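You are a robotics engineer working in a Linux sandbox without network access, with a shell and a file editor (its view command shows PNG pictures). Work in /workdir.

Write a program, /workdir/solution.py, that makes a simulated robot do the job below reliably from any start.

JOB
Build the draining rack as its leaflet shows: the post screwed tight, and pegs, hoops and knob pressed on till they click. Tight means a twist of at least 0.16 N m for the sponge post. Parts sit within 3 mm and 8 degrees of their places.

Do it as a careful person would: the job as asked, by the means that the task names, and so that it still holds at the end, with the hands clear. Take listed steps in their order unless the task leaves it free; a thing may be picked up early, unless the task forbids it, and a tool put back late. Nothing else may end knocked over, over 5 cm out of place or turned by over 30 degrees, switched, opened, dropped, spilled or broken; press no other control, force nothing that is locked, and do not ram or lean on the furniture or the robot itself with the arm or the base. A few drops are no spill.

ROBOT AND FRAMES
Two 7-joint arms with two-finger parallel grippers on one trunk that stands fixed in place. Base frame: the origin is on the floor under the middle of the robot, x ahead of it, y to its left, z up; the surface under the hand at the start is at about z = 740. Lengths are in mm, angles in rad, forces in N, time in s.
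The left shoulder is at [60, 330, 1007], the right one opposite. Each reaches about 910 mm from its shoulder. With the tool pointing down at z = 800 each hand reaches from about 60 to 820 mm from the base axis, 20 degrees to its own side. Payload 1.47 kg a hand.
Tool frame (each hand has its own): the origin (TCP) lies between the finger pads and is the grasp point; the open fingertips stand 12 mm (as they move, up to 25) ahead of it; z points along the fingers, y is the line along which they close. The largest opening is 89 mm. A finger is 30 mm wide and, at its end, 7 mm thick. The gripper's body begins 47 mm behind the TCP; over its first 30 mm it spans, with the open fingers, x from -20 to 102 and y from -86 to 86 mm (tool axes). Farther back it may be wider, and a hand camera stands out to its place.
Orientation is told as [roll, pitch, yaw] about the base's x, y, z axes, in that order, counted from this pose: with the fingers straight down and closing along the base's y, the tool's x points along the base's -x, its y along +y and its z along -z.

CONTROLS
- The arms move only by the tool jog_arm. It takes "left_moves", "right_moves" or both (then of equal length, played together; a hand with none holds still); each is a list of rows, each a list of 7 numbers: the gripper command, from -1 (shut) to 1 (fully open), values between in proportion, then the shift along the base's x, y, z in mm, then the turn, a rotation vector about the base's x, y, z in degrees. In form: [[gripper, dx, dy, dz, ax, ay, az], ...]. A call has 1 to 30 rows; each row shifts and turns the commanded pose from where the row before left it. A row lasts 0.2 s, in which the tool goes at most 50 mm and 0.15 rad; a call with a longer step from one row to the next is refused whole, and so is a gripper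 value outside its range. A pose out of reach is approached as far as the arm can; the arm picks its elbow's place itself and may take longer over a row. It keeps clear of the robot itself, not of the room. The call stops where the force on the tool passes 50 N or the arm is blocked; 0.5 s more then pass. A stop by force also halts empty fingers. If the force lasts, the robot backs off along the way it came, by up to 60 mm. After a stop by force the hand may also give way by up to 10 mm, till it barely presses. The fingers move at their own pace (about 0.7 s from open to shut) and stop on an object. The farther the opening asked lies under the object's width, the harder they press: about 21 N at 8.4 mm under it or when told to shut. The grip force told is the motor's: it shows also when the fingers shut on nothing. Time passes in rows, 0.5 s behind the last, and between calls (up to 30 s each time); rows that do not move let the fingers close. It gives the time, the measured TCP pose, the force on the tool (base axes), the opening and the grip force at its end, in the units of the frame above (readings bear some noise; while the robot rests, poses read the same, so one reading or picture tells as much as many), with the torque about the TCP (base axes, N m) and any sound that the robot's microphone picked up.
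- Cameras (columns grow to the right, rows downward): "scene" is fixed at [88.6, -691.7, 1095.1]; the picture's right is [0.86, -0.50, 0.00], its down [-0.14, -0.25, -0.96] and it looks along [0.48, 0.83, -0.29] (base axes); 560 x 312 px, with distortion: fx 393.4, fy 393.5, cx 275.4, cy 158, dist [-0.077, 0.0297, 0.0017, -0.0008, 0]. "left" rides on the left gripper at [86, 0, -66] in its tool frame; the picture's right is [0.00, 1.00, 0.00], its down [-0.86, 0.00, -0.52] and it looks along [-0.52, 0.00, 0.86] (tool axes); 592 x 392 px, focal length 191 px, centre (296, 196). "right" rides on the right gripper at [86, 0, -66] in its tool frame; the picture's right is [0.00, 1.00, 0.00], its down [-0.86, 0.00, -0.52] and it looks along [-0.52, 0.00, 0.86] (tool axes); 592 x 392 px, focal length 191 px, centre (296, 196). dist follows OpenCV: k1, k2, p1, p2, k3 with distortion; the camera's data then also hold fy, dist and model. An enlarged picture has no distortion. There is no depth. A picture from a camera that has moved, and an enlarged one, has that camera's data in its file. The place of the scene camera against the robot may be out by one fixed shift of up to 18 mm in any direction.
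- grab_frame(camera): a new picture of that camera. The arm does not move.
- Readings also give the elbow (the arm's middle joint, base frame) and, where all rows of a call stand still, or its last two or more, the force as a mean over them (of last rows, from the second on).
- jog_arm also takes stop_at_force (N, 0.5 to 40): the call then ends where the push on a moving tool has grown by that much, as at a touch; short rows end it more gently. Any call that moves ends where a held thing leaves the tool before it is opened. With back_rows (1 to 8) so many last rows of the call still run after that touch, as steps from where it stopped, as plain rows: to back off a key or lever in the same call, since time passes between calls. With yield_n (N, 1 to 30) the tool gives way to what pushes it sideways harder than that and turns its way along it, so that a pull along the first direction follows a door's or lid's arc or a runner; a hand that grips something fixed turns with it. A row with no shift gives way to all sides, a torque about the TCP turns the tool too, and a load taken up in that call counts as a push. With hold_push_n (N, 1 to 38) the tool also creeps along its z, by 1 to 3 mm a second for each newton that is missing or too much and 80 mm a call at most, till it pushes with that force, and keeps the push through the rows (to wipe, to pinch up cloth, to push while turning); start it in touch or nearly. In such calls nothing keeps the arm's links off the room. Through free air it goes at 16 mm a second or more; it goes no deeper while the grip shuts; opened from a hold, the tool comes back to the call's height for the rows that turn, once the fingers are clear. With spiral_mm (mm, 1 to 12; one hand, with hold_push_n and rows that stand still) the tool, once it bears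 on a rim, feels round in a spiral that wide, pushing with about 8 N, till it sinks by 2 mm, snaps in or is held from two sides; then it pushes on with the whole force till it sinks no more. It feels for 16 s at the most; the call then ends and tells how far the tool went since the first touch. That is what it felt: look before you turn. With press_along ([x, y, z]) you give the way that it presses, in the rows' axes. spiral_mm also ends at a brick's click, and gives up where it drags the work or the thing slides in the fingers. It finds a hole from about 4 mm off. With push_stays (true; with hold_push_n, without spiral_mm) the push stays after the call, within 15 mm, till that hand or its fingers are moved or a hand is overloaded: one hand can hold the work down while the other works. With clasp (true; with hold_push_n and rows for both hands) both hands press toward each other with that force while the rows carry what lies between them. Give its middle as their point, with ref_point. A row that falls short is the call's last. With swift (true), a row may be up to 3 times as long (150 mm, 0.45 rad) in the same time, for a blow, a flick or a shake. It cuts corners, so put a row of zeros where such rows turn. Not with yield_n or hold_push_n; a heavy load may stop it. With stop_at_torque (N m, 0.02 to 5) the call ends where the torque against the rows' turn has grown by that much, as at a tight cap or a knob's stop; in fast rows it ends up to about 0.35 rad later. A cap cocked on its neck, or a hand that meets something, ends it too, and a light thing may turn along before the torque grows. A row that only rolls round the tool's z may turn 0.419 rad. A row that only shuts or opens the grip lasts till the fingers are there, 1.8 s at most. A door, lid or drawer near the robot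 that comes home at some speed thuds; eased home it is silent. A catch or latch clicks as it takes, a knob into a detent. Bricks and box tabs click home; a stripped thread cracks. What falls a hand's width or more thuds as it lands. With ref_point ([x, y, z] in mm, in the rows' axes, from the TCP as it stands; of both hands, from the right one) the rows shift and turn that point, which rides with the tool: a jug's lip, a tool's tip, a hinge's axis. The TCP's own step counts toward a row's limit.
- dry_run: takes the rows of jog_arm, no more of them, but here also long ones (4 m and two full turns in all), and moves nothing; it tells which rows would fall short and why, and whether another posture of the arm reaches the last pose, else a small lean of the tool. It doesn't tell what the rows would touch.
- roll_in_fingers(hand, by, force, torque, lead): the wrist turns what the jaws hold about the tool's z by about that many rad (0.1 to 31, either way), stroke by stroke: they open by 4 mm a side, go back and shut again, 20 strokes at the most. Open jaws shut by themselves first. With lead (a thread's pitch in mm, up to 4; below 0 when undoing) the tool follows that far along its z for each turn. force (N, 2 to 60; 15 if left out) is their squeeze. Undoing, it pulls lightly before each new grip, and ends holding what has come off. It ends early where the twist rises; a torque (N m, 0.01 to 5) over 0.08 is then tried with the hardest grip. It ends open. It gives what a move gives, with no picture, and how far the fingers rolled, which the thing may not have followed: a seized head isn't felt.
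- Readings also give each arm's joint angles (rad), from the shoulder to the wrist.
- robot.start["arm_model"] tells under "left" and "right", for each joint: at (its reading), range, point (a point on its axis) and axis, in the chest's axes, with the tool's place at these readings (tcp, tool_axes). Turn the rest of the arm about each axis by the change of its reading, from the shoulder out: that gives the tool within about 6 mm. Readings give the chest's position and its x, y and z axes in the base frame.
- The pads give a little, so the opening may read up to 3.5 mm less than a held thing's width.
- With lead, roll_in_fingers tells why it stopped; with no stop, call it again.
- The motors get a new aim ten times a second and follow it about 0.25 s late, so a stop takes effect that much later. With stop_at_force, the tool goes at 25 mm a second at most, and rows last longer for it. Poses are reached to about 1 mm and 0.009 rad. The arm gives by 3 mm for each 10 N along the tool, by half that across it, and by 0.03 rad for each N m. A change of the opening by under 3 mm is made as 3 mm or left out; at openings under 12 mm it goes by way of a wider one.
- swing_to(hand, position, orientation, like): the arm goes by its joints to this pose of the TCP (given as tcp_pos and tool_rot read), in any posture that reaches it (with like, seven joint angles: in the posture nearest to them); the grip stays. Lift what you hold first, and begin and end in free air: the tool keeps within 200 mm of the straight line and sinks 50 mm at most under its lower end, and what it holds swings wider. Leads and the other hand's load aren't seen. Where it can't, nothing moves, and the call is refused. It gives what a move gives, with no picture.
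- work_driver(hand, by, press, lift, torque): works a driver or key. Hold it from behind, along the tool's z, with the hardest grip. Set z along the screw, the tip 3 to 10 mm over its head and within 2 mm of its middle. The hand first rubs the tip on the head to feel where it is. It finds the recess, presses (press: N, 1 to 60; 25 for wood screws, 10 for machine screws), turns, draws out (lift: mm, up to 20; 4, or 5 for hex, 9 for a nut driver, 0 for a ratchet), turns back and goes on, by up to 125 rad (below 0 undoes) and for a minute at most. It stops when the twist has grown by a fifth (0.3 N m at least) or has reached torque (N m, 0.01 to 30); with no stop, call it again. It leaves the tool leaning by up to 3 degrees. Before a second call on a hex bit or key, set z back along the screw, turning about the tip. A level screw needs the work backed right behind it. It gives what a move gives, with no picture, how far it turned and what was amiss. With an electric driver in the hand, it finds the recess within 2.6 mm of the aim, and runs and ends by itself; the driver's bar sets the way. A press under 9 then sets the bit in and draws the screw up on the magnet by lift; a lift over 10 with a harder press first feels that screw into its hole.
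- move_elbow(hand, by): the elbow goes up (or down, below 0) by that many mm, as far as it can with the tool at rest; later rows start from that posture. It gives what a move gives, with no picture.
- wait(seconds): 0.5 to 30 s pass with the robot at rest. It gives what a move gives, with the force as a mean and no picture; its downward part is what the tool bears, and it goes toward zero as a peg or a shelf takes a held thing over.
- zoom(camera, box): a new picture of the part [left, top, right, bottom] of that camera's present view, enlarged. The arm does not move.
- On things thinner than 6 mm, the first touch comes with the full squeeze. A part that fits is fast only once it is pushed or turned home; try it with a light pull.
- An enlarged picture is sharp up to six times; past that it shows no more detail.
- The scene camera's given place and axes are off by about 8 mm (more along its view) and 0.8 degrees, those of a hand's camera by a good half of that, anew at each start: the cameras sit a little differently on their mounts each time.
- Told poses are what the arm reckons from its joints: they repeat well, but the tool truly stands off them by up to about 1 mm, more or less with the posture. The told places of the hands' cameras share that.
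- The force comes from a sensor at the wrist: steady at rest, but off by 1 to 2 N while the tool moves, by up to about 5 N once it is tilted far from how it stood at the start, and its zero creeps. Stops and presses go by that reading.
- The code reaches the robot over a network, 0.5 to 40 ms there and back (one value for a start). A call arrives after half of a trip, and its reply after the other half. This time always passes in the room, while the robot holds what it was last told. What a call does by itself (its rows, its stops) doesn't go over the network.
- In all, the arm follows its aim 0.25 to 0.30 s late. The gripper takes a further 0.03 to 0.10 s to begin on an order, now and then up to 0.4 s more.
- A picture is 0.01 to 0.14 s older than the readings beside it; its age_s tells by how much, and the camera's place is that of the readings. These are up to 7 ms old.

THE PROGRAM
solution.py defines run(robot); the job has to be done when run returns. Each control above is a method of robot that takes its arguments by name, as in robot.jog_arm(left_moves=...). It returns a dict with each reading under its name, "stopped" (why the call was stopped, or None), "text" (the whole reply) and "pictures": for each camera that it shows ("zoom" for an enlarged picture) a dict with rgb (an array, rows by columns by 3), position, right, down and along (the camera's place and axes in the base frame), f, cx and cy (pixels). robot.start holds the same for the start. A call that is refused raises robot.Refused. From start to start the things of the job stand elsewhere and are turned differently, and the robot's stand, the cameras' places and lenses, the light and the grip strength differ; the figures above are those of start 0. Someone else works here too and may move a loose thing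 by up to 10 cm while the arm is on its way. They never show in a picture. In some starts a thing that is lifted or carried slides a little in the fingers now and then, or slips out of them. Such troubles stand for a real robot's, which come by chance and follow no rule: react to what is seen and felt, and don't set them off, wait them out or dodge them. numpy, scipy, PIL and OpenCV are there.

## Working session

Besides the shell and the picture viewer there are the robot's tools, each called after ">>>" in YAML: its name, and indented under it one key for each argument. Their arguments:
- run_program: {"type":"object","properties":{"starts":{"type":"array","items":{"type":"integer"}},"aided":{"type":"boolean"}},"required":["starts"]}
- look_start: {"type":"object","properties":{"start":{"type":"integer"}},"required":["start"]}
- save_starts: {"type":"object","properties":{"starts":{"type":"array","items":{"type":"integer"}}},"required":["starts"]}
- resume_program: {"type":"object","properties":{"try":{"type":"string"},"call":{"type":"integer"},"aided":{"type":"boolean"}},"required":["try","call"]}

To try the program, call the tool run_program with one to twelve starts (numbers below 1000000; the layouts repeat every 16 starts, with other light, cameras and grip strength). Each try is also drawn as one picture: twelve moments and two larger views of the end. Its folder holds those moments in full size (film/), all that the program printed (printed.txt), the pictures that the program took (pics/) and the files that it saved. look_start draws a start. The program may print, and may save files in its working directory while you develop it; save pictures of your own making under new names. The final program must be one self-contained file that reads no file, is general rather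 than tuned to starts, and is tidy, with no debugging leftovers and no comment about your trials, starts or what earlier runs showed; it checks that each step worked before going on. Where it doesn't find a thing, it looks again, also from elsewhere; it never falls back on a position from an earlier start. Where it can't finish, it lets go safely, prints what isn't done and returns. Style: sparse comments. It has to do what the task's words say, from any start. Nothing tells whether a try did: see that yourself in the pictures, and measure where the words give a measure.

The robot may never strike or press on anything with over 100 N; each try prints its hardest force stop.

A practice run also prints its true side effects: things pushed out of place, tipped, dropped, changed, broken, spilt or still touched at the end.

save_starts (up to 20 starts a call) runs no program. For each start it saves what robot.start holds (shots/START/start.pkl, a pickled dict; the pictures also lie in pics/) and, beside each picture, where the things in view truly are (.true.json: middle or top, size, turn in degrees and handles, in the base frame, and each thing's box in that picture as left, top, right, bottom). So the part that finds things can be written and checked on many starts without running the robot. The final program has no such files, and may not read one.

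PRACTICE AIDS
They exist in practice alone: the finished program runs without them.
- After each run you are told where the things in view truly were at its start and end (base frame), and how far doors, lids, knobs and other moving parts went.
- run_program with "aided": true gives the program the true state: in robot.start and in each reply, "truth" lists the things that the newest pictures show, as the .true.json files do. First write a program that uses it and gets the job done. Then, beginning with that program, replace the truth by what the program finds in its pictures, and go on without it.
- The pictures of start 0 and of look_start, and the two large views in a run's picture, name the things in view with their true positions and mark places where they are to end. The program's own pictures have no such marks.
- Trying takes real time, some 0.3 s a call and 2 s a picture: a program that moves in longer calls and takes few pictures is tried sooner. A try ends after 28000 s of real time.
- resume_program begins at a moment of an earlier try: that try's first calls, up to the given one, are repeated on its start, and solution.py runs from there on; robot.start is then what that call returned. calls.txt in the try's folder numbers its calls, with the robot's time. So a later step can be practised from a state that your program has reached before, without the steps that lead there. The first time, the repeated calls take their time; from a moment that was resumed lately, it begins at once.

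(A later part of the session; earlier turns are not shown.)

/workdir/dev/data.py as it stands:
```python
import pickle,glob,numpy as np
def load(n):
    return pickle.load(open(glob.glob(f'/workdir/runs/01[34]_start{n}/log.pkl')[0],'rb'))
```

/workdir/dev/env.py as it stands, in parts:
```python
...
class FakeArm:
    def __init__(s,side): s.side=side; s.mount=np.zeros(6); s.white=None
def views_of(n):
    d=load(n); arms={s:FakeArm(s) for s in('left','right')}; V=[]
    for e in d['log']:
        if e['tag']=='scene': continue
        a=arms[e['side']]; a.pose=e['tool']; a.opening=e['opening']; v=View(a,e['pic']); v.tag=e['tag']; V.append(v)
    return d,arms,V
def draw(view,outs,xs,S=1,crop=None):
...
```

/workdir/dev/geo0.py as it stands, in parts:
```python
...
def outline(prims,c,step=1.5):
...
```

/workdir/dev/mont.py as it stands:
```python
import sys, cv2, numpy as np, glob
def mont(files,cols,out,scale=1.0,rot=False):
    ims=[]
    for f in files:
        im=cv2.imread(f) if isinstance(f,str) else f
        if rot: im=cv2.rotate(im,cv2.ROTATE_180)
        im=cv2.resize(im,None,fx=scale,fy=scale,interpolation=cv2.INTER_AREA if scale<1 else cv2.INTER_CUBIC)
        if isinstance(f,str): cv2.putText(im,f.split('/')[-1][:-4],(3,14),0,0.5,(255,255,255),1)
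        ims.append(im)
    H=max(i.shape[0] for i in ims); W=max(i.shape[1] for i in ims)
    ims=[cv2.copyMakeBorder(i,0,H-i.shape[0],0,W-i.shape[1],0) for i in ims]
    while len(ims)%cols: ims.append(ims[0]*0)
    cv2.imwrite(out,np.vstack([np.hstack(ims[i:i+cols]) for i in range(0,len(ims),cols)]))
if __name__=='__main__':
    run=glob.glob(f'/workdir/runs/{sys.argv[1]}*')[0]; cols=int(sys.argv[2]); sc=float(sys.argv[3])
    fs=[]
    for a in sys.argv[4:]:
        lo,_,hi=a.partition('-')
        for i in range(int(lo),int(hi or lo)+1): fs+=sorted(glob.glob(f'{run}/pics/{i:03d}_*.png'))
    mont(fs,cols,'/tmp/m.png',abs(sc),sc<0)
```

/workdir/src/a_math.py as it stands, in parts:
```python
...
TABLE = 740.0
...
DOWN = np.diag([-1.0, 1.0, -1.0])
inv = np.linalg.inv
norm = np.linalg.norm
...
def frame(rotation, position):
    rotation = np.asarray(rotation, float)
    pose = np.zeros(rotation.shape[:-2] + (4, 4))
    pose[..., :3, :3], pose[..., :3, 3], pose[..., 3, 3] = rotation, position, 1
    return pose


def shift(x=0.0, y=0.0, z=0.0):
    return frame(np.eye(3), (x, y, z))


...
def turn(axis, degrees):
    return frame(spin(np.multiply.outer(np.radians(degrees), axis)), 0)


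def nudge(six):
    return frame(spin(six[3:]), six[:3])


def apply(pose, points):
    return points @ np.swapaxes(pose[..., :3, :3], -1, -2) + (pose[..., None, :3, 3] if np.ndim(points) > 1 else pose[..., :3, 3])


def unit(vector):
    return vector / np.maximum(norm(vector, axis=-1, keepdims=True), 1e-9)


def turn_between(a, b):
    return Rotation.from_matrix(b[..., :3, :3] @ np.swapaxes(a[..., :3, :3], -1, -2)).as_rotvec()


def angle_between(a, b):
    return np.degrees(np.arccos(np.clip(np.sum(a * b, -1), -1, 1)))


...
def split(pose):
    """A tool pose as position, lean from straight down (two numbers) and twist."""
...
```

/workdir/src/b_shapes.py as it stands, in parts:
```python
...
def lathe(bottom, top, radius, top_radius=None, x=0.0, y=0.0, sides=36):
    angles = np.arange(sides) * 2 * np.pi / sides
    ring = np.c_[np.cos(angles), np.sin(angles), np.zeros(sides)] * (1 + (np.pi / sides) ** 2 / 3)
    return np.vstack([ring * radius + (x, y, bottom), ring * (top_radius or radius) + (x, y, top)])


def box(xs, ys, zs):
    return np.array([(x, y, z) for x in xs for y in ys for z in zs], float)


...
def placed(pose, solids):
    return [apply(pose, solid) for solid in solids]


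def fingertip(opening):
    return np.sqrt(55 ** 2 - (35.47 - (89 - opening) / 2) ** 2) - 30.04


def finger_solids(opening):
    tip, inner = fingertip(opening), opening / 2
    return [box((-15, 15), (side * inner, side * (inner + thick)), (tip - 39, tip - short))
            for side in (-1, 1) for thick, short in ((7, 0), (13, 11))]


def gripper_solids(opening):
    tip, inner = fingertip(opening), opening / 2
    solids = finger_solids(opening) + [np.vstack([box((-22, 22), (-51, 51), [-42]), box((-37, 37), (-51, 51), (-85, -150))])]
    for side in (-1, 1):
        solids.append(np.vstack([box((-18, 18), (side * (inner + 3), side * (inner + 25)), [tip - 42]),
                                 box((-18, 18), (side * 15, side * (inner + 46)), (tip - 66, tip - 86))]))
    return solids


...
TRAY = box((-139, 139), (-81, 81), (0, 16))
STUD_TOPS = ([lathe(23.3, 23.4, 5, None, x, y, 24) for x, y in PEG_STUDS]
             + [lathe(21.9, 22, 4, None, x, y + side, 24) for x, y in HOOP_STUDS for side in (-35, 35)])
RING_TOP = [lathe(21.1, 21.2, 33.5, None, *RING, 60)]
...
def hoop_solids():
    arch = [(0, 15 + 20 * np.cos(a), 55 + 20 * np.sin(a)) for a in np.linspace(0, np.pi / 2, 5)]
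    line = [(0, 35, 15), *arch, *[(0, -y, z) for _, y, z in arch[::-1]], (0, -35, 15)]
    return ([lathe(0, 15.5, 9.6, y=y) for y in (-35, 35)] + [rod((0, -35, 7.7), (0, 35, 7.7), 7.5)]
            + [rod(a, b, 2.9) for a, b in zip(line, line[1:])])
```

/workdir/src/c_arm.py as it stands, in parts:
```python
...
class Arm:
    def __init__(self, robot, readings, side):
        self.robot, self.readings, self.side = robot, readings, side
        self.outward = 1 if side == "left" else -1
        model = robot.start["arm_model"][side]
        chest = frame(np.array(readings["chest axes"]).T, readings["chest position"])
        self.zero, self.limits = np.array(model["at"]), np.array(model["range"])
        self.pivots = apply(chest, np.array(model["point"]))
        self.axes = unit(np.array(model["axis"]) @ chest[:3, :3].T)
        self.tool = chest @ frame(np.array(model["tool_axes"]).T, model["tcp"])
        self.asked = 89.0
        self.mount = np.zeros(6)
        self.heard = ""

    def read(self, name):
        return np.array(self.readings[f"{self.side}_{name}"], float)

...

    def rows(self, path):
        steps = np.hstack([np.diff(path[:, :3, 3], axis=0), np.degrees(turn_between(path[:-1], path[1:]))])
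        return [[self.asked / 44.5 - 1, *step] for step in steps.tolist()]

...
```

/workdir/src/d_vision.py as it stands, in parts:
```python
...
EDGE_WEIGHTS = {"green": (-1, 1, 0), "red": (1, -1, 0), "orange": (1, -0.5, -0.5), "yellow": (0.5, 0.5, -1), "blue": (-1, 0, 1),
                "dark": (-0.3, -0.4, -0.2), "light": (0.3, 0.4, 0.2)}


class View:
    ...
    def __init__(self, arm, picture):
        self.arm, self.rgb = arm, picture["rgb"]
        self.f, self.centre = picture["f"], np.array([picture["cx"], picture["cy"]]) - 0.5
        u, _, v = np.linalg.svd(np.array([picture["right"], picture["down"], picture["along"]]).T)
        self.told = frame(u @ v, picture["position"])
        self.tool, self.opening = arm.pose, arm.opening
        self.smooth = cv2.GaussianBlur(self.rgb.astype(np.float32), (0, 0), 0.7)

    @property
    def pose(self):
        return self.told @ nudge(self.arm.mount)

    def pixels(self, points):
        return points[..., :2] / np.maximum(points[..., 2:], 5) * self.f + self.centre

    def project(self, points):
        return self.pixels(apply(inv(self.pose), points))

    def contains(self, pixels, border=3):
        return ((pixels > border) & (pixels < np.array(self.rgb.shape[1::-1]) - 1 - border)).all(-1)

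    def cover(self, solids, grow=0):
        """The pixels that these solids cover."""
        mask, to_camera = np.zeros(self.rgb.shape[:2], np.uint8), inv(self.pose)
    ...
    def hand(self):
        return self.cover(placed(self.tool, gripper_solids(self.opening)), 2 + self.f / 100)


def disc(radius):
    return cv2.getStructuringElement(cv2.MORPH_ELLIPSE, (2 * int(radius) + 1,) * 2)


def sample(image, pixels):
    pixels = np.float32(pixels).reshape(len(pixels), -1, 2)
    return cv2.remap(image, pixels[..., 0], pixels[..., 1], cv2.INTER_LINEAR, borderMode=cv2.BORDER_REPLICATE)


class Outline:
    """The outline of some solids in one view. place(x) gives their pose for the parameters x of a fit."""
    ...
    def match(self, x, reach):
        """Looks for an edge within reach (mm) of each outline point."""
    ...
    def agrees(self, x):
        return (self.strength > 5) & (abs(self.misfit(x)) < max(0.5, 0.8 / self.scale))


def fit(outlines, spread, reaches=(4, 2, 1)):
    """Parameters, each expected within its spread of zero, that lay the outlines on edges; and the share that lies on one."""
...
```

View /tmp/m.png

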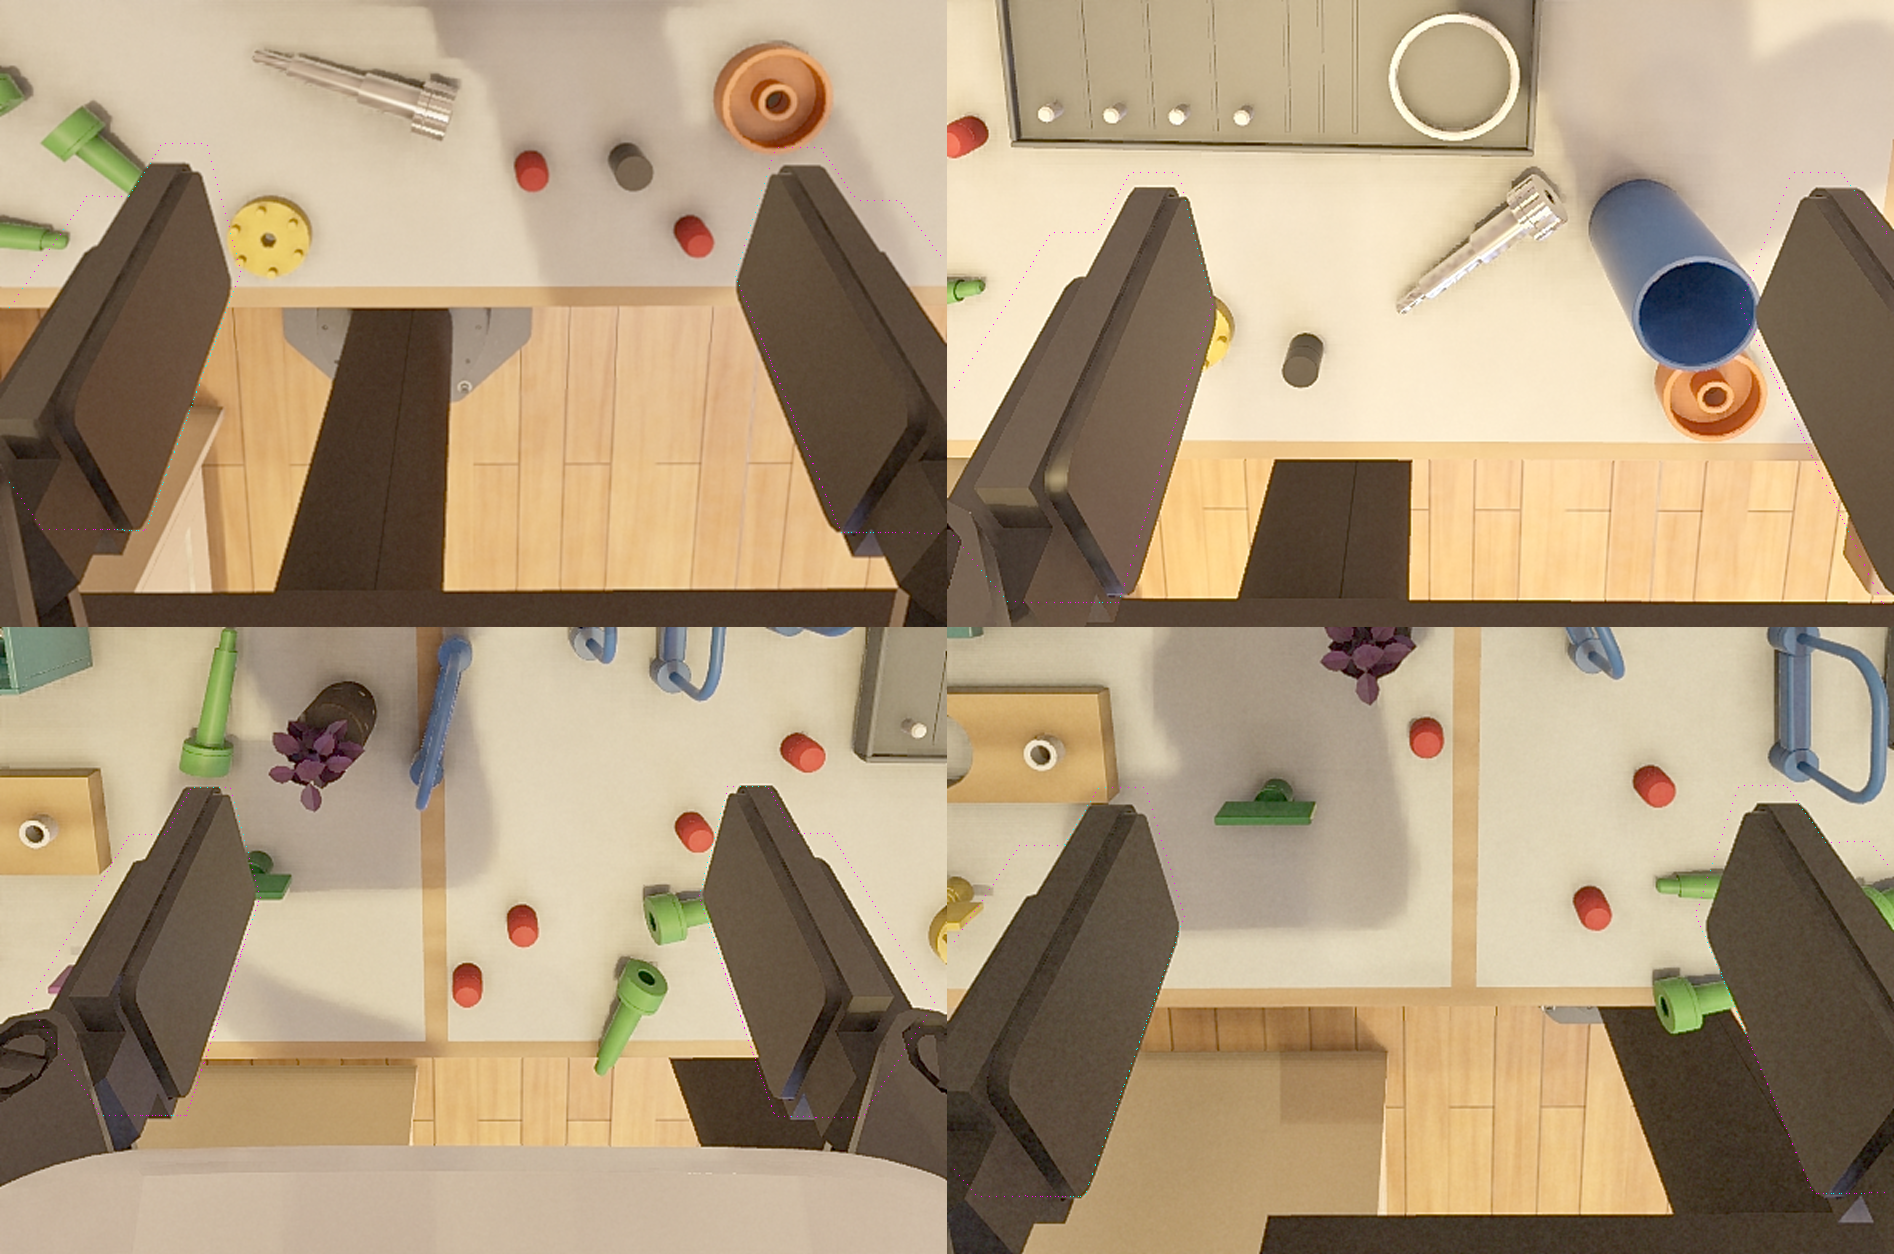

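```bash
cd /workdir/dev; cat > fing1.py <<'E'
from env import *
from scipy.optimize import least_squares
res=pickle.load(open('cal1.pkl','rb'))
def fs(w,p):
    xw,dt,t,rc,xb,tb,short,di,L=p; tip=fingertip(w)+dt; inner=w/2+di; out=[]
    a=np.linspace(0,np.pi/2,4)
    prof=[(sx*(xw-rc+rc*np.cos(k)),z0+sz*rc*np.sin(k)) for sx in(-1,1) for sz,z0 in((1,tip-rc),(-1,tip-L+rc)) for k in a]
    for s in(-1,1):
        out.append(np.array([(x,s*y,z) for x,z in prof for y in(inner,inner+t)]))
        out.append(box((-xb,xb),(s*(inner+2),s*(inner+tb)),(tip-L+3,tip-short)))
    return out
p=np.array([15,0,6.5,3,12,11,12,0,39.]); W=[]
for n in range(16,32):
    d,arms,V=views_of(n)
    for a in arms.values(): a.mount=res[n,a.side][1].copy()
    W+=[v for v in V if v.tag=='fingers']
def hid(v): return v.cover(placed(v.tool,[box((-20,20),(-90,90),(-60,fingertip(89)-33))]))
if __name__=='__main__':
  D=np.zeros((len(W),3))
  for it,reach in enumerate((3,2,1.5,1,1,1,1)):
    obs=[]
    for i,v in enumerate(W):
        o=Outline(v,fs(v.opening,p),'dark',lambda x,v=v:v.tool@shift(*x),hid(v)); D[i],q=fit([o],[1.5]*3,(3,2,1))
    if it: 
        m=D.mean(0); print('mean',m,'sd',D.std(0))
    # sensitivities of outline points by same vertex weights: use distance of edges to new hull
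    for i,v in enumerate(W):
        o=Outline(v,fs(v.opening,p),'dark',lambda x,v=v:v.tool@shift(*x),hid(v)); o.match(D[i],reach); obs.append((v,o.edges[o.strength>12][::2],o.scale))
    def r(p):
        out=[]
        for (v,E,sc),dd in zip(obs,D):
            ds=[]
            for s in fs(v.opening,p):
                H=cv2.convexHull(np.float32(v.project(apply(v.tool@shift(*dd),s))))[:,0].astype(float); e=np.roll(H,-1,0)-H; N=unit(e[:,::-1]*(1,-1))
                ds.append(((E[:,None]-H)*N).sum(-1).max(1))
            out.append(np.min(ds,0)/sc)
        return np.concatenate(out+[(p-[15,0,6.5,3,12,11,12,0,39.])*.3])
    o=least_squares(lambda u:r(p+u-1),np.ones(9),diff_step=.02,loss='cauchy',f_scale=reach/4,max_nfev=8); p=p+o.x-1; print(p,np.median(abs(o.fun)))
  print(D.T)
  ims=[]
  for i in (15,3,2,16):
    v=W[i]; o=Outline(v,fs(v.opening,p),'dark',lambda x:v.tool@shift(*x),hid(v)); v.rgb=np.uint8(255*(v.rgb/255)**.55); ims.append(draw(v,[o],[D[i]],1.6))
  mont(ims,2,'/tmp/m.png',1)
E
python3 fing1.py
```

```text
[15.42 -0.21  6.79  2.76  6.74 14.21 10.42  0.33 39.01] 0.37110550889508315
mean [-0.1  0.3 -0.3] sd [0.84 1.09 0.6 ]
[15.5  -0.36  6.68  2.54  7.58 13.51 10.99  0.39 39.  ] 0.06794607432750267
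mean [-0.11  0.3  -0.22] sd [0.84 1.09 0.66]
[15.59 -0.39  6.57  2.78  7.6  13.46 10.8   0.42 39.  ] 0.06154350351062851
mean [-0.11  0.3  -0.17] sd [0.84 1.1  0.66]
[15.58 -0.44  6.57  2.74  7.61 13.44 10.93  0.43 39.  ] 0.05989328267332164
mean [-0.11  0.3  -0.13] sd [0.84 1.1  0.67]
[15.59 -0.49  6.57  2.73  7.58 13.48 11.02  0.42 39.  ] 0.059188138197219055
mean [-0.1  0.3 -0.1] sd [0.84 1.09 0.66]
[15.57 -0.54  6.59  2.68  7.57 13.48 10.7   0.41 39.  ] 0.05854537608997711
mean [-0.1   0.3  -0.09] sd [0.84 1.1  0.67]
[15.57 -0.55  6.59  2.71  7.64 13.43 10.98  0.41 39.  ] 0.05848748986804747
[[-0.15 -0.96  1.21 -0.7   0.9   0.27 -0.71  1.11  0.69 -1.22  0.47 -0.97  0.75 -0.62 -0.21 -1.32 -0.43 -0.21 -0.55 -1.89  0.45  1.29  0.72 -0.48 -0.77  0.13  0.05 -1.2   0.89  1.03  0.16
  -0.83]
 [ 1.32 -1.39 -0.01  1.43  0.55  1.62  0.98 -2.    0.35  0.95  0.13  1.2   0.77  1.8   1.23 -0.81  0.29 -0.53  1.75  0.02  0.11  1.42  1.63  1.12  0.29 -1.59  0.65 -0.63 -1.36 -0.31  0.61
  -2.04]
 [-0.29 -0.78  0.32 -0.55  0.53 -0.1  -0.01  0.08 -0.12 -1.19  0.34  0.17  1.27 -0.53  0.45 -0.91 -1.21 -0.12  0.35 -1.04  0.04 -0.31  0.69 -0.36  0.55  0.95  1.   -1.32  0.22  0.37 -0.21
  -1.02]]
```

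```bash
cd /workdir/dev; cat > col1.py <<'E'
from env import *
res=pickle.load(open('cal1.pkl','rb')); S={}
for n in range(16,32):
    d,arms,V=views_of(n)
    for a in arms.values():
        a.mount=res[n,a.side][1].copy(); B=res[n,a.side][0]
        g=np.array([(x,y,740.) for x in range(450,760,10) for y in range(-300,300,10)])
        vs=[v for v in V if v.arm is a and v.tag=='survey']; px=[]
        per=[]
        for v in V:
            if v.arm is not a or v.tag=='fingers': continue
            u=v.project(g); u=u[v.contains(u)]; c=sample(v.smooth,u)[:,0]; per.append(np.percentile(c[:,1],75))
            if v.tag=='survey': px.append(c)
        px=np.vstack(px); l=px.sum(1); w=np.median(px[(l>np.percentile(l,55))&(l<np.percentile(l,90))],0)
        if a.side=='left' and n%2==0: print(n,w.round(),np.round(per))
        for v in vs:
            h=v.hand()
            def add(k,P):
                u=v.project(np.atleast_2d(P)); u=u[v.contains(u)]
                if len(u):
                    u=u[sample(h,u.round())[:,0]==0]
                    if len(u): S.setdefault(k,[]).extend(sample(v.smooth,u)[:,0]/w)
            for t in d['truth']:
                c=np.array(t['centre'],float); nm=t['name'].split()[-1]
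                if nm=='base': add(nm,apply(B,np.array([(x,y,12) for x in(-100,-35,10,50) for y in(-30,35)],float)))
                elif nm=='hanger': add(nm,c+[[11,0,2],[-11,0,2],[0,11,2],[0,-11,2]])
                elif nm=='dish': add(nm,c+[[18,0,0],[-18,0,0],[0,18,0],[0,-18,0]])
                elif nm=='hoop': add(nm,c-[0,0,31])
                else: add(nm,c)
for k,c in S.items():
    c=np.array(c)+.03; print(f'{k:8s}','lum',np.percentile(c.mean(1),[3,50,97]),'R/G',np.percentile(np.log(c[:,0]/c[:,1]),[3,15,50,85,97]),'B/G',np.percentile(np.log(c[:,2]/c[:,1]),[3,15,50,85,97]))
E
python3 col1.py
```

```text
16 [237. 201. 151.] [185. 216. 190. 193. 214. 167. 159. 172. 194.]
18 [172. 160. 122.] [171. 164. 156. 152. 166. 141. 117. 122. 159.]
20 [237. 211. 161.] [214. 222. 201. 211. 218. 208. 151. 195. 206.]
22 [234. 214. 166.] [199. 217. 212. 218. 215. 199. 164. 181. 196.]
24 [191. 172. 133.] [175. 172. 162. 180. 192. 156. 125. 155. 166.]
26 [201. 179. 140.] [162. 186. 180. 174. 181. 167. 130. 165. 153.]
28 [163. 137.  99.] [132. 157. 126. 136. 151. 135. 137. 131. 146.]
30 [187. 172. 136.] [178. 172. 163. 179. 188. 172. 153. 158. 169.]
base     lum [0.34 0.56 0.68] R/G [0.01 0.02 0.04 0.05 0.08] B/G [-0.12 -0.09 -0.06 -0.02  0.08]
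tip      lum [0.29 0.47 0.6 ] R/G [0.99 1.06 1.22 1.39 1.48] B/G [-0.27 -0.22 -0.17 -0.12 -0.06]
divider  lum [0.16 0.25 0.47] R/G [-0.64 -0.58 -0.5  -0.41 -0.36] B/G [-1.28 -1.11 -0.9  -0.7  -0.56]
dish     lum [0.32 0.54 0.73] R/G [0.39 0.47 0.58 0.68 0.75] B/G [-0.91 -0.8  -0.61 -0.45 -0.26]
hanger   lum [0.68 0.88 1.  ] R/G [0.06 0.1  0.12 0.15 0.19] B/G [-1.03 -0.95 -0.81 -0.65 -0.51]
hoop     lum [0.29 0.47 0.66] R/G [-0.44 -0.4  -0.34 -0.25 -0.18] B/G [0.35 0.43 0.51 0.63 0.72]
peg      lum [0.32 0.58 0.72] R/G [-0.54 -0.5  -0.45 -0.4  -0.35] B/G [-0.97 -0.89 -0.78 -0.68 -0.58]
beaker   lum [0.07 0.37 0.59] R/G [-0.43 -0.4  -0.31 -0.04  0.04] B/G [-0.    0.09  0.42  0.5   0.56]
```

```bash
cd /workdir/src; python3 - <<'E'
s=open('b_shapes.py').read()
a=s.index('def finger_solids'); b=s.index('def gripper_solids')
s=s[:a]+'''def finger_solids(opening):
    tip, inner = fingertip(opening) - 0.55, opening / 2 + 0.4
    pad = [(side * (12.85 + 2.7 * np.cos(a)), z + way * 2.7 * np.sin(a))
           for side in (-1, 1) for way, z in ((1, tip - 2.7), (-1, tip - 36.3)) for a in np.linspace(0, np.pi / 2, 4)]
    return ([np.array([(x, side * y, z) for x, z in pad for y in (inner, inner + 6.6)]) for side in (-1, 1)]
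            + [box((-7.6, 7.6), (side * (inner + 2), side * (inner + 13.4)), (tip - 36, tip - 11)) for side in (-1, 1)])


'''+s[b:]
s+='''def six_pins():
    return [lathe(9.3, 14.3, 2.6, None, 19.2 * np.cos(a), 19.2 * np.sin(a), 16) for a in np.arange(6) * np.pi / 3]


def vanes(bottom, top):
    return [box((-24.5, 24.5), (-1, 1), (bottom, top)), box((-1, 1), (-24.5, 24.5), (bottom, top))]


@dataclass(eq=False)
class Kind:
    """A kind of part. Its frame lies in the middle of its underside, z up as it is fitted."""
    name: str
    colour: str
    solids: list
    tilts: tuple            # how it can rest on the table: degrees about its y axis, the usual way first
    folds: int = 0          # how many turns about z look alike; 0 if it is round
    marks: list = None      # details that show its turn

    def rest(self, tilt):
        corners = apply(turn(Y, tilt), np.vstack(self.solids))
        return shift(-(corners[:, 0].min() + corners[:, 0].max()) / 2, 0, TABLE - corners[:, 2].min()) @ turn(Y, tilt)

    def turns(self, tilt, step):
        if tilt % 180:
            return np.arange(0, 360, step)
        return np.arange(0, 360 / self.folds, step) if self.folds else np.zeros(1)


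BASE = Kind("base", "grey", [TRAY], (0,), 2)
PEG = Kind("cup peg", "green", [lathe(0, 16, 13.4), lathe(16, 70, 7.4, 6.1), lathe(70, 82, 4)], (97.7, 0))
TIP = Kind("peg tip", "red", [lathe(0, 16.7, 9.4), lathe(16.7, 20.5, 9.4, 7.2)], (0, 90, 180))
HOOP = Kind("plate hoop", "blue", hoop_solids(), (0, 95.6), 2)
POST = Kind("sponge post", "steel", [lathe(0, 17, 15), lathe(17, 49.4, 9), lathe(49.4, 88, 6.2), lathe(88, 108, 3.5)], (97.2, 0))
DISH = Kind("sponge dish", "orange", [lathe(0, 15, 30, sides=60)], (0, 180))
HANGER = Kind("brush hanger", "yellow", [lathe(0, 9.3, 23.4, sides=60), *six_pins()], (0, 180), 6, six_pins())
KNOB = Kind("knob", "black", [lathe(0, 20, 10.5)], (0, 90))
BEAKER = Kind("cutlery beaker", "blue", [lathe(0, 80, 29, sides=60)], (0, 90))
DIVIDER = Kind("cutlery divider", "green", [lathe(0, 3, 25, sides=60), *vanes(3, 75), lathe(75, 96, 7.75)], (0, 90), 4, vanes(74, 75))
KIT = {BEAKER: 1, DIVIDER: 1, HOOP: 4, PEG: 4, TIP: 4, DISH: 1, HANGER: 1, KNOB: 1, POST: 1}


@dataclass(eq=False)
class Part:
    kind: Kind
    pose: np.ndarray

    @property
    def solids(self):
        return placed(self.pose, self.kind.solids)

    @property
    def middle(self):
        corners = np.vstack(self.solids)
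        return (corners.min(0) + corners.max(0)) / 2


'''
open('b_shapes.py','w').write(s)
s=open('d_vision.py').read()
s=s.replace('''                "dark": (-0.3, -0.4, -0.2), "light": (0.3, 0.4, 0.2)}
''','''                "grey": (-0.3, -0.4, -0.2), "black": (-0.3, -0.4, -0.2), "white": (0.3, 0.4, 0.2)}
HUES = {"red": (1.2, -0.17), "orange": (0.58, -0.6), "yellow": (0.12, -0.8), "green": (-0.46, -0.8), "blue": (-0.33, 0.5)}


def ramp(value, zero, one):
    return np.clip((value - zero) / (one - zero), 0, 1)
''')
s=s.replace('''        self.tool, self.opening = arm.pose, arm.opening
''','''        self.told_tool, self.opening = arm.told, arm.opening
''')
s=s.replace('''        return self.told @ nudge(self.arm.mount)
''','''        return self.arm.stand @ self.told @ self.arm.mount

    @property
    def tool(self):
        return self.arm.stand @ self.told_tool @ self.arm.jaws
''')
s=s.replace('''

def disc(radius):''','''
    def shows(self, colour):
        """How much each pixel looks like this colour, from 0 to 1; "thing" is whatever is not table, floor or wall."""
        rgb = self.smooth / np.float32(self.arm.white) + 0.03
        light, chroma = rgb.mean(2), np.log(rgb[..., ::2] / rgb[..., 1:2])
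        depth = norm(chroma, axis=2)

        def hue(nominal, tolerance):
            return ramp(angle_between(unit(chroma), unit(np.array(nominal))), tolerance + 10, tolerance)

        if colour in HUES:
            return hue(HUES[colour], 25 if colour == "blue" else 10) * ramp(depth / norm(HUES[colour]), 0.2, 0.5)
        if colour in ("grey", "black"):
            return (ramp(light, 0.8, 0.68) if colour == "grey" else ramp(light, 0.65, 0.45)) * ramp(depth, 0.5, 0.3)
        ground = cv2.medianBlur(np.uint8(np.clip(light * 150, 0, 255)), 2 * int(self.f / 20) + 1) / 150
        grain = ramp(cv2.GaussianBlur(abs(light - ground) / (ground + 0.05), (0, 0), self.f / 160), 0.02, 0.08)
        if colour == "steel":
            return grain * ramp(cv2.dilate(depth, disc(2)), 0.35, 0.22) * ramp(cv2.GaussianBlur(light, (0, 0), 2), 0.5, 0.65)
        return np.maximum(ramp(light, 0.6, 0.45), np.maximum(grain, ramp(depth, 0.2, 0.35)) * (1 - hue((0.5, -0.85), 15) * ramp(depth, 0.1, 0.2)))


def disc(radius):''')
open('d_vision.py','w').write(s)
s=open('c_arm.py').read()
s=s.replace("        self.mount = np.zeros(6)\n","        self.stand, self.jaws, self.mount = np.eye(4), np.eye(4), np.eye(4)\n        self.white = np.full(3, 200.0)\n")
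s=s.replace('''    @property
    def pose(self):
        return frame(Rotation.from_euler("xyz", self.read("tool_rot")).as_matrix() @ DOWN, self.read("tcp_pos"))
''','''    @property
    def told(self):
        return frame(Rotation.from_euler("xyz", self.read("tool_rot")).as_matrix() @ DOWN, self.read("tcp_pos"))

    @property
    def pose(self):
        return self.stand @ self.told @ self.jaws
''')
s=s.replace('''    def rows(self, path):
''','''    def rows(self, path):
        path = path @ inv(self.jaws)
''')
open('c_arm.py','w').write(s)
E
cat > e_find.py <<'E'
# ---------------------------------------------------------------- finding things

CELL = 4.0


def volume(views, colour, low, high, layers, hidden):
    """For each cell above a patch of table: how much the views show the colour there, and the weight of those that see it."""
    size = tuple(int(n) for n in (np.subtract(high, low)[::-1] // CELL + 1))
    total = np.zeros((layers, size[1], size[0], 2), np.float32)
    for view, mask in zip(views, hidden):
        seen = np.float32(mask == 0)
        image = np.dstack([np.float32(view.shows(colour)) * seen, seen])
        lens = np.array([[view.f, 0, view.centre[0]], [0, view.f, view.centre[1]], [0, 0, 1]]) @ inv(view.pose)[:3]
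        for layer in range(layers):
            plane = np.array([[0, CELL, low[0]], [CELL, 0, low[1]], [0, 0, TABLE + (layer + 0.5) * CELL], [0, 0, 1]])
            total[layer] += cv2.warpPerspective(image, lens @ plane, size, flags=cv2.INTER_LINEAR | cv2.WARP_INVERSE_MAP)
    return total[..., 0] / (total[..., 1] + 0.05), total[..., 1]


def probes(solids):
    """Points inside some solids on the table, and points on the table around them."""
    inside = np.vstack([s.mean(0) + share * (s[k::max(1, len(s) // 5 + 1)] - s.mean(0)) for s in solids for k, share in ((0, 0.65), (1, 0.3))])
    print_ = np.zeros((400, 400), np.uint8)
    for solid in solids:
        if solid[:, 2].min() < TABLE + 20:
            cv2.fillConvexPoly(print_, cv2.convexHull(np.int32(solid[:, :2] + 200)), 1)
    around = cv2.findContours(cv2.dilate(print_, disc(9)), cv2.RETR_EXTERNAL, cv2.CHAIN_APPROX_NONE)[0][0][:, 0] - 200
    around = around[::len(around) // 24]
    return inside, np.c_[around, np.full(len(around), TABLE + 5)]


def guesses(kind, tilts, views, hidden, low, high):
    """Poses at which the pictures show this kind's colour and shape, the best first."""
    margin = 170 if kind is BASE else 70
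    low, high = np.subtract(low, margin), np.add(high, margin)
    layers = int(max(apply(kind.rest(tilt), np.vstack(kind.solids))[:, 2].max() for tilt in tilts) - TABLE) // int(CELL) + 2
    filled, _ = volume(views, kind.colour, low, high, layers, hidden)
    edge = int(margin // CELL)
    cells = np.argwhere(filled[:4, edge:-edge, edge:-edge].max(0) > 0.3) + edge
    found = []
    for tilt in tilts if len(cells) else ():
        shapes = probes(placed(kind.rest(tilt), kind.solids))
        poses = turn(Z, kind.turns(tilt, 4 if kind is BASE else 10))
        scores = []
        for pose in poses:
            steps = [np.int32(np.round((apply(pose, points) - (0, 0, TABLE + CELL / 2)) / CELL)) for points in shapes]
            inside, around = (filled[s[:, 2].clip(0), cells[:, :1] + s[:, 0], cells[:, 1:] + s[:, 1]].mean(1) for s in steps)
            scores.append(inside - 0.8 * around)
        best, score = np.argmax(scores, 0), np.max(scores, 0)
        while score.max() > 0.25:
            k = score.argmax()
            found.append((score[k], shift(*(low + cells[k] * CELL)) @ poses[best[k]] @ kind.rest(tilt)))
            score[norm(cells - cells[k], axis=1) * CELL < (100 if kind is BASE else 18)] = 0
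    return sorted(found, key=lambda guess: -guess[0])


def on_table(pose, centre):
    return lambda x: shift(*centre[:2]) @ nudge([x[0], x[1], 0, 0, 0, x[2]]) @ shift(*-centre[:2]) @ pose


def refine(part, views, hidden, reaches=(6, 4, 2, 1)):
    """The part's pose as its outline shows it, and the share of the outline that agrees."""
    place = on_table(part.pose, part.middle)
    round_ = not part.kind.folds and part.pose[2, 2] ** 2 > 0.9
    x, quality = fit([Outline(view, part.kind.solids, part.kind.colour, place, mask) for view, mask in zip(views, hidden)],
                     (6, 6, 1e-6 if round_ else 0.15), reaches)
    return place(x), quality


def screens(views, part, others):
    """For each view, the pixels in which the hand or another part may hide this part's outline."""
    masks = []
    for view in views:
        eye = view.pose[:3, 3]
        front = [o for o in others if o.kind is not BASE and (o.kind.colour == part.kind.colour or norm(o.middle - eye) < norm(part.middle - eye) + 10)]
        masks.append(view.hand() | view.cover([solid for other in front for solid in other.solids], 1 + view.f / 150))
    return masks


def overlap(a, b):
    corners = [np.vstack([s for s in part.solids])[:, :2] for part in (a, b)]
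    return cv2.intersectConvexConvex(*(cv2.convexHull(np.float32(c)) for c in corners))[0] > 60


def locate(kind, views, low, high, others, count=1, tilts=None):
    """Up to count parts of a kind that lie within a patch of table, apart from the other parts."""
    hidden = [view.hand() for view in views]
    fits = []
    for score, pose in guesses(kind, tilts or kind.tilts[:1], views, hidden, low, high):
        part = Part(kind, pose)
        if len(fits) < 2 * count + 4 and not any(overlap(part, other) for other in others):
            part.pose, quality = refine(part, views, screens(views, part, others))
            fits.append((score, quality, part))
    found = []
    for score, quality, part in sorted(fits, key=lambda f: -f[0] - f[1]):
        part.score = score, quality
        if not any(overlap(part, other) for other in others + found):
            found.append(part)
    return found


def find_base(views, low, high):
    """The base's pose to within some millimetres; its ring and studs tell which way round it lies."""
    hidden = [view.hand() for view in views]
    fits = []
    for _, pose in guesses(BASE, (0,), views, hidden, low, high)[:3]:
        for way in (0, 180):
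            places, quality = [], 0
            for view, mask in zip(views, hidden):
                place = on_table(pose @ turn(Z, way), pose[:3, 3])
                x, share = fit([Outline(view, [TRAY], "grey", place, mask), Outline(view, STUD_TOPS + RING_TOP, "white", place, mask)],
                               (10, 10, 0.05), (14, 8, 4, 2))
                places.append(x)
                quality += share / len(views)
            fits.append((quality, place(np.median(places, 0))))
    return max(fits, key=lambda f: f[0], default=(0, None))


def calibrate(arm, views, base):
    """Finds how the camera and the jaws sit on this hand. Gives the base's pose as this arm sees it."""
    for reaches in ((12, 8, 5), (4, 3, 2, 1)):
        def seen_from(view, pose):
            return lambda x: view.pose @ inv(nudge(x[:6])) @ inv(view.pose) @ pose(x)

        def tray(x, start=base):
            return shift(*x[9:12]) @ start @ turn(Z, x[12])

        outlines = []
        for view in views:
            root = view.cover(placed(view.tool, [box((-20, 20), (-90, 90), (-60, fingertip(view.opening) - 33))]))
            jaws = seen_from(view, lambda x, tool=view.tool: tool @ shift(*x[6:9]))
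            outlines += [Outline(view, finger_solids(view.opening), "black", jaws, root, 0.2),
                         Outline(view, STUD_TOPS + RING_TOP, "white", seen_from(view, tray), None, 0.25)]
            if reaches[0] > 10:
                outlines.append(Outline(view, [TRAY], "grey", seen_from(view, tray), None, 1))
        x, quality = fit(outlines, [5] * 3 + [0.012] * 3 + [0.6] * 3 + [8, 8, 0.5, 2], reaches)
        base, arm.mount, arm.jaws = tray(x), arm.mount @ nudge(x[:6]), arm.jaws @ shift(*x[6:9])
    return base, quality


def table_colour(views):
    spots = np.array([(x, y, TABLE) for x in range(450, 760, 10) for y in range(-300, 300, 10)])
    colours = np.vstack([sample(view.smooth, pixels[view.contains(pixels)])[:, 0] for view in views for pixels in [view.project(spots)]])
    order = np.argsort(colours.sum(1))
    return np.median(colours[order[int(0.55 * len(order)):int(0.9 * len(order))]], 0)


E
cd ../dev; python3 - <<'E'
s=open('env.py').read()
s=s.replace("s.mount=np.zeros(6); s.white=None","s.mount=s.stand=s.jaws=np.eye(4); s.white=None").replace("a.pose=e['tool']","a.told=e['tool']")
open('env.py','w').write(s)
E
cat > sur1.py <<'E'
from env import *
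ref=pickle.load(open('cal1.pkl','rb'))
def prep(n,verbose=True):
    d,arms,V=views_of(n); t0=time.time()
    S=[v for v in V if v.tag in('survey','start')]
    for a in arms.values(): a.white=table_colour([v for v in S if v.arm is a and v.tag=='survey'])
    q,B=find_base(S,(450,-300),(850,250)); t1=time.time()
    s=f'{n} {q:.2f} {B[:2,3]-ref[n,"left"][0][:2,3]} {np.degrees(turn_between(B,ref[n,"left"][0])[2]):.1f}'; bs={}
    for a in arms.values():
        bs[a],qq=calibrate(a,[v for v in S if v.arm is a],B)
        D=inv(nudge(ref[n,a.side][1]))@a.mount; e=[]
        for v in V:
            if v.tag=='calib' and v.arm is a:
                x,_=fit([Outline(v,STUD_TOPS+RING_TOP,'white',lambda x:shift(*x[:3])@bs[a]@nudge(np.r_[0,0,0,x[3:]]),error=.03)],[3,3,3,.01,.01,.01],(3,2,1)); e.append(x[:3])
        s+=f' | {qq:.2f} {D[:3,3]} {np.degrees(turn_between(np.eye(4),D))} {a.jaws[:3,3]} {np.abs(e).max(0)}'
    mid=np.mean([b[:3,3] for b in bs.values()],0)*[1,1,0]+[0,0,740]
    for a in arms.values(): a.stand=shift(*(mid-bs[a][:3,3]))
    B=frame(bs[a][:3,:3],mid)
    if verbose: print(s,'%.1f %.1f'%(t1-t0,time.time()-t1))
    return d,arms,V,S,B
if __name__=='__main__':
    out={}
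    for n in range(16,32):
        d,arms,V,S,B=prep(n); out[n]=(B,{s:(a.stand,a.jaws,a.mount,a.white) for s,a in arms.items()})
    pickle.dump(out,open('sur1.pkl','wb'))
E
python3 sur1.py
```

```text
16 0.60 [-2.96 -2.04] 0.5 | 0.78 [-1.51 -0.24  0.28] [-0.06  0.1   0.08] [-0.01 -0.11 -0.31] [1.38 1.57 0.65] | 0.76 [ 1.45 -1.24  0.31] [-0.07 -0.14 -0.13] [-0.41 -0.39 -0.15] [1.05 1.18 1.75] 0.7 0.3
17 0.34 [ -1.07 -29.93] -0.1 | 0.50 [-0.45  1.42  0.34] [ 0.14  0.09 -0.08] [-0.03 -0.19  0.09] [0.8  1.04 1.4 ] | 0.16 [  6.76  -5.79 -19.44] [-1.05  0.5   0.87] [-0.28  0.3  -0.07] [2.34 2.03 2.56] 0.6 0.3
18 0.43 [-0.79 48.74] 180.0 | 0.48 [-0.81  1.01  0.26] [0.07 0.1  0.09] [ 0.15 -0.08 -0.  ] [1.12 0.76 2.37] | 0.41 [-2.54  0.03  0.27] [-0.01  0.23 -0.37] [ 0.02 -0.01 -0.06] [1.3  2.47 2.49] 0.6 0.3
19 0.69 [ 2.58 -0.37] -0.0 | 0.79 [-0.58 -0.61 -0.05] [-0.03  0.1   0.1 ] [-0.18  0.3  -0.03] [0.47 0.59 1.67] | 0.73 [2.36 0.97 0.62] [ 0.11 -0.35 -0.1 ] [ 0.17 -0.39  0.01] [1.01 0.89 1.36] 0.6 0.3
20 0.62 [-0.44  2.02] 0.3 | 0.77 [-0.82  0.39  0.08] [0.05 0.1  0.05] [ 0.31 -0.21 -0.37] [0.7  0.63 1.09] | 0.81 [-1.62 -1.67 -0.19] [-0.13  0.2  -0.11] [-0.25  0.26 -0.68] [1.55 1.36 0.26] 0.6 0.3
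21 0.42 [ 0.06 28.48] 0.2 | 0.51 [-0.26  0.86 -0.27] [ 0.13 -0.06  0.09] [ 0.07 -0.25  0.06] [1.37 1.08 0.99] | 0.48 [-1.07 -0.93 -0.78] [-0.18  0.1  -0.01] [-0.08  0.27 -0.23] [0.85 0.59 1.25] 0.7 0.3
22 0.59 [ 0.22 -1.03] -0.3 | 0.80 [-1.    1.18 -0.79] [ 0.04  0.17 -0.04] [0.22 0.07 0.41] [0.78 0.98 1.49] | 0.73 [-0.78 -1.28 -0.2 ] [-0.15  0.    0.01] [-0.08  0.67 -0.6 ] [1.04 0.88 0.77] 0.6 0.3
23 0.48 [  0.03 -45.68] 0.5 | 0.49 [-1.24  0.02 -0.63] [-0.06  0.05 -0.02] [ 0.04 -0.03 -0.14] [0.92 3.03 1.1 ] | 0.47 [ 1.62 -2.15  0.51] [-0.24 -0.35  0.09] [ 0.03 -0.03 -0.01] [1.3  1.09 1.5 ] 0.6 0.3
24 0.47 [  3.17 -24.34] -0.1 | 0.79 [-0.06 -1.02  1.34] [-0.11  0.03  0.04] [-0.12  0.5  -0.14] [1.03 0.96 1.4 ] | 0.43 [ 0.87 -0.43  0.01] [-0.08 -0.14  0.03] [-0.02 -0.02 -0.07] [0.48 0.8  2.28] 0.6 0.3
25 0.56 [0.22 0.15] 0.1 | 0.72 [-1.55 -1.18 -0.1 ] [-0.24  0.16  0.19] [-0.04  0.5   0.14] [1.75 1.1  2.62] | 0.77 [ 0.4  -2.27 -0.02] [-0.29 -0.09 -0.02] [-0.36  0.11 -0.33] [1.04 0.9  1.15] 0.6 0.3
26 0.33 [ -0.77 -43.29] -179.9 | 0.47 [0.22 0.18 0.29] [-0.17 -0.04  0.02] [-0.02 -0.06 -0.17] [0.86 1.07 2.11] | 0.41 [0.5  0.59 0.15] [ 0.18 -0.98  0.31] [ 0.13 -0.05 -0.18] [1.69 1.12 4.25] 0.6 0.3
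27 0.27 [-0.47  9.16] 9.0 | 0.42 [-2.3   2.49 -0.42] [0.9  0.6  0.14] [0.04 0.21 0.19] [1.6  2.43 1.41] | 0.30 [-1.49 -3.13  0.94] [-0.58  0.7   0.37] [-0.16  0.21  0.02] [1.04 1.5  2.84] 0.6 0.3
28 0.60 [1.62 9.18] -0.1 | 0.84 [-0.23 -0.89 -0.68] [-0.18  0.07 -0.02] [0.01 0.15 0.14] [0.96 0.47 0.75] | 0.80 [ 1.84  0.27 -0.09] [-0.01 -0.23 -0.04] [ 0.07 -0.72  0.17] [0.96 1.14 1.39] 0.6 0.3
29 0.62 [-3.    3.36] -0.1 | 0.73 [-0.58  1.43 -1.14] [ 0.1   0.03 -0.08] [-0.47  0.27  0.09] [1.29 1.3  0.73] | 0.76 [ 0.98 -1.7   0.9 ] [-0.19 -0.09 -0.1 ] [-0.4  -0.11 -0.37] [0.67 0.75 0.8 ] 0.6 0.3
30 0.36 [ 1.15 36.02] -0.3 | 0.49 [0.72 0.95 0.14] [ 0.16 -0.03 -0.03] [ 0.02 -0.28 -0.26] [0.55 1.26 0.83] | 0.42 [ 0.04  1.35 -0.03] [ 0.12 -0.06  0.08] [ 0.24  0.17 -0.06] [0.72 1.7  0.66] 0.6 0.3
31 0.68 [1.1  5.98] 0.1 | 0.71 [-1.29 -0.35  0.19] [-0.01  0.19 -0.02] [ 0.   -0.13 -0.08] [0.7  0.86 1.22] | 0.81 [ 1.73 -1.49  0.88] [-0.05 -0.27 -0.15] [-0.21 -0.65  0.09] [1.42 1.1  2.08] 0.6 0.3
```

```bash
cd /workdir/dev; python3 - <<'E'
from env import *
ims=[]
for n in (17,18,23,26,27,30):
    d,arms,V=views_of(n); S=[v for v in V if v.tag in('survey','start')]
    for a in arms.values(): a.white=table_colour([v for v in S if v.arm is a and v.tag=='survey'])
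    h=[v.hand() for v in S]
    for c in ('grey','steel','thing'):
        f,w=volume(S,c,(280,-600),(950,600),5,h); ims.append(cv2.cvtColor(np.uint8(255*f[2])[::-1,::-1],cv2.COLOR_GRAY2BGR))
mont(ims,3,'/tmp/m.png',1.7)
E
```

```text
(no output)
```

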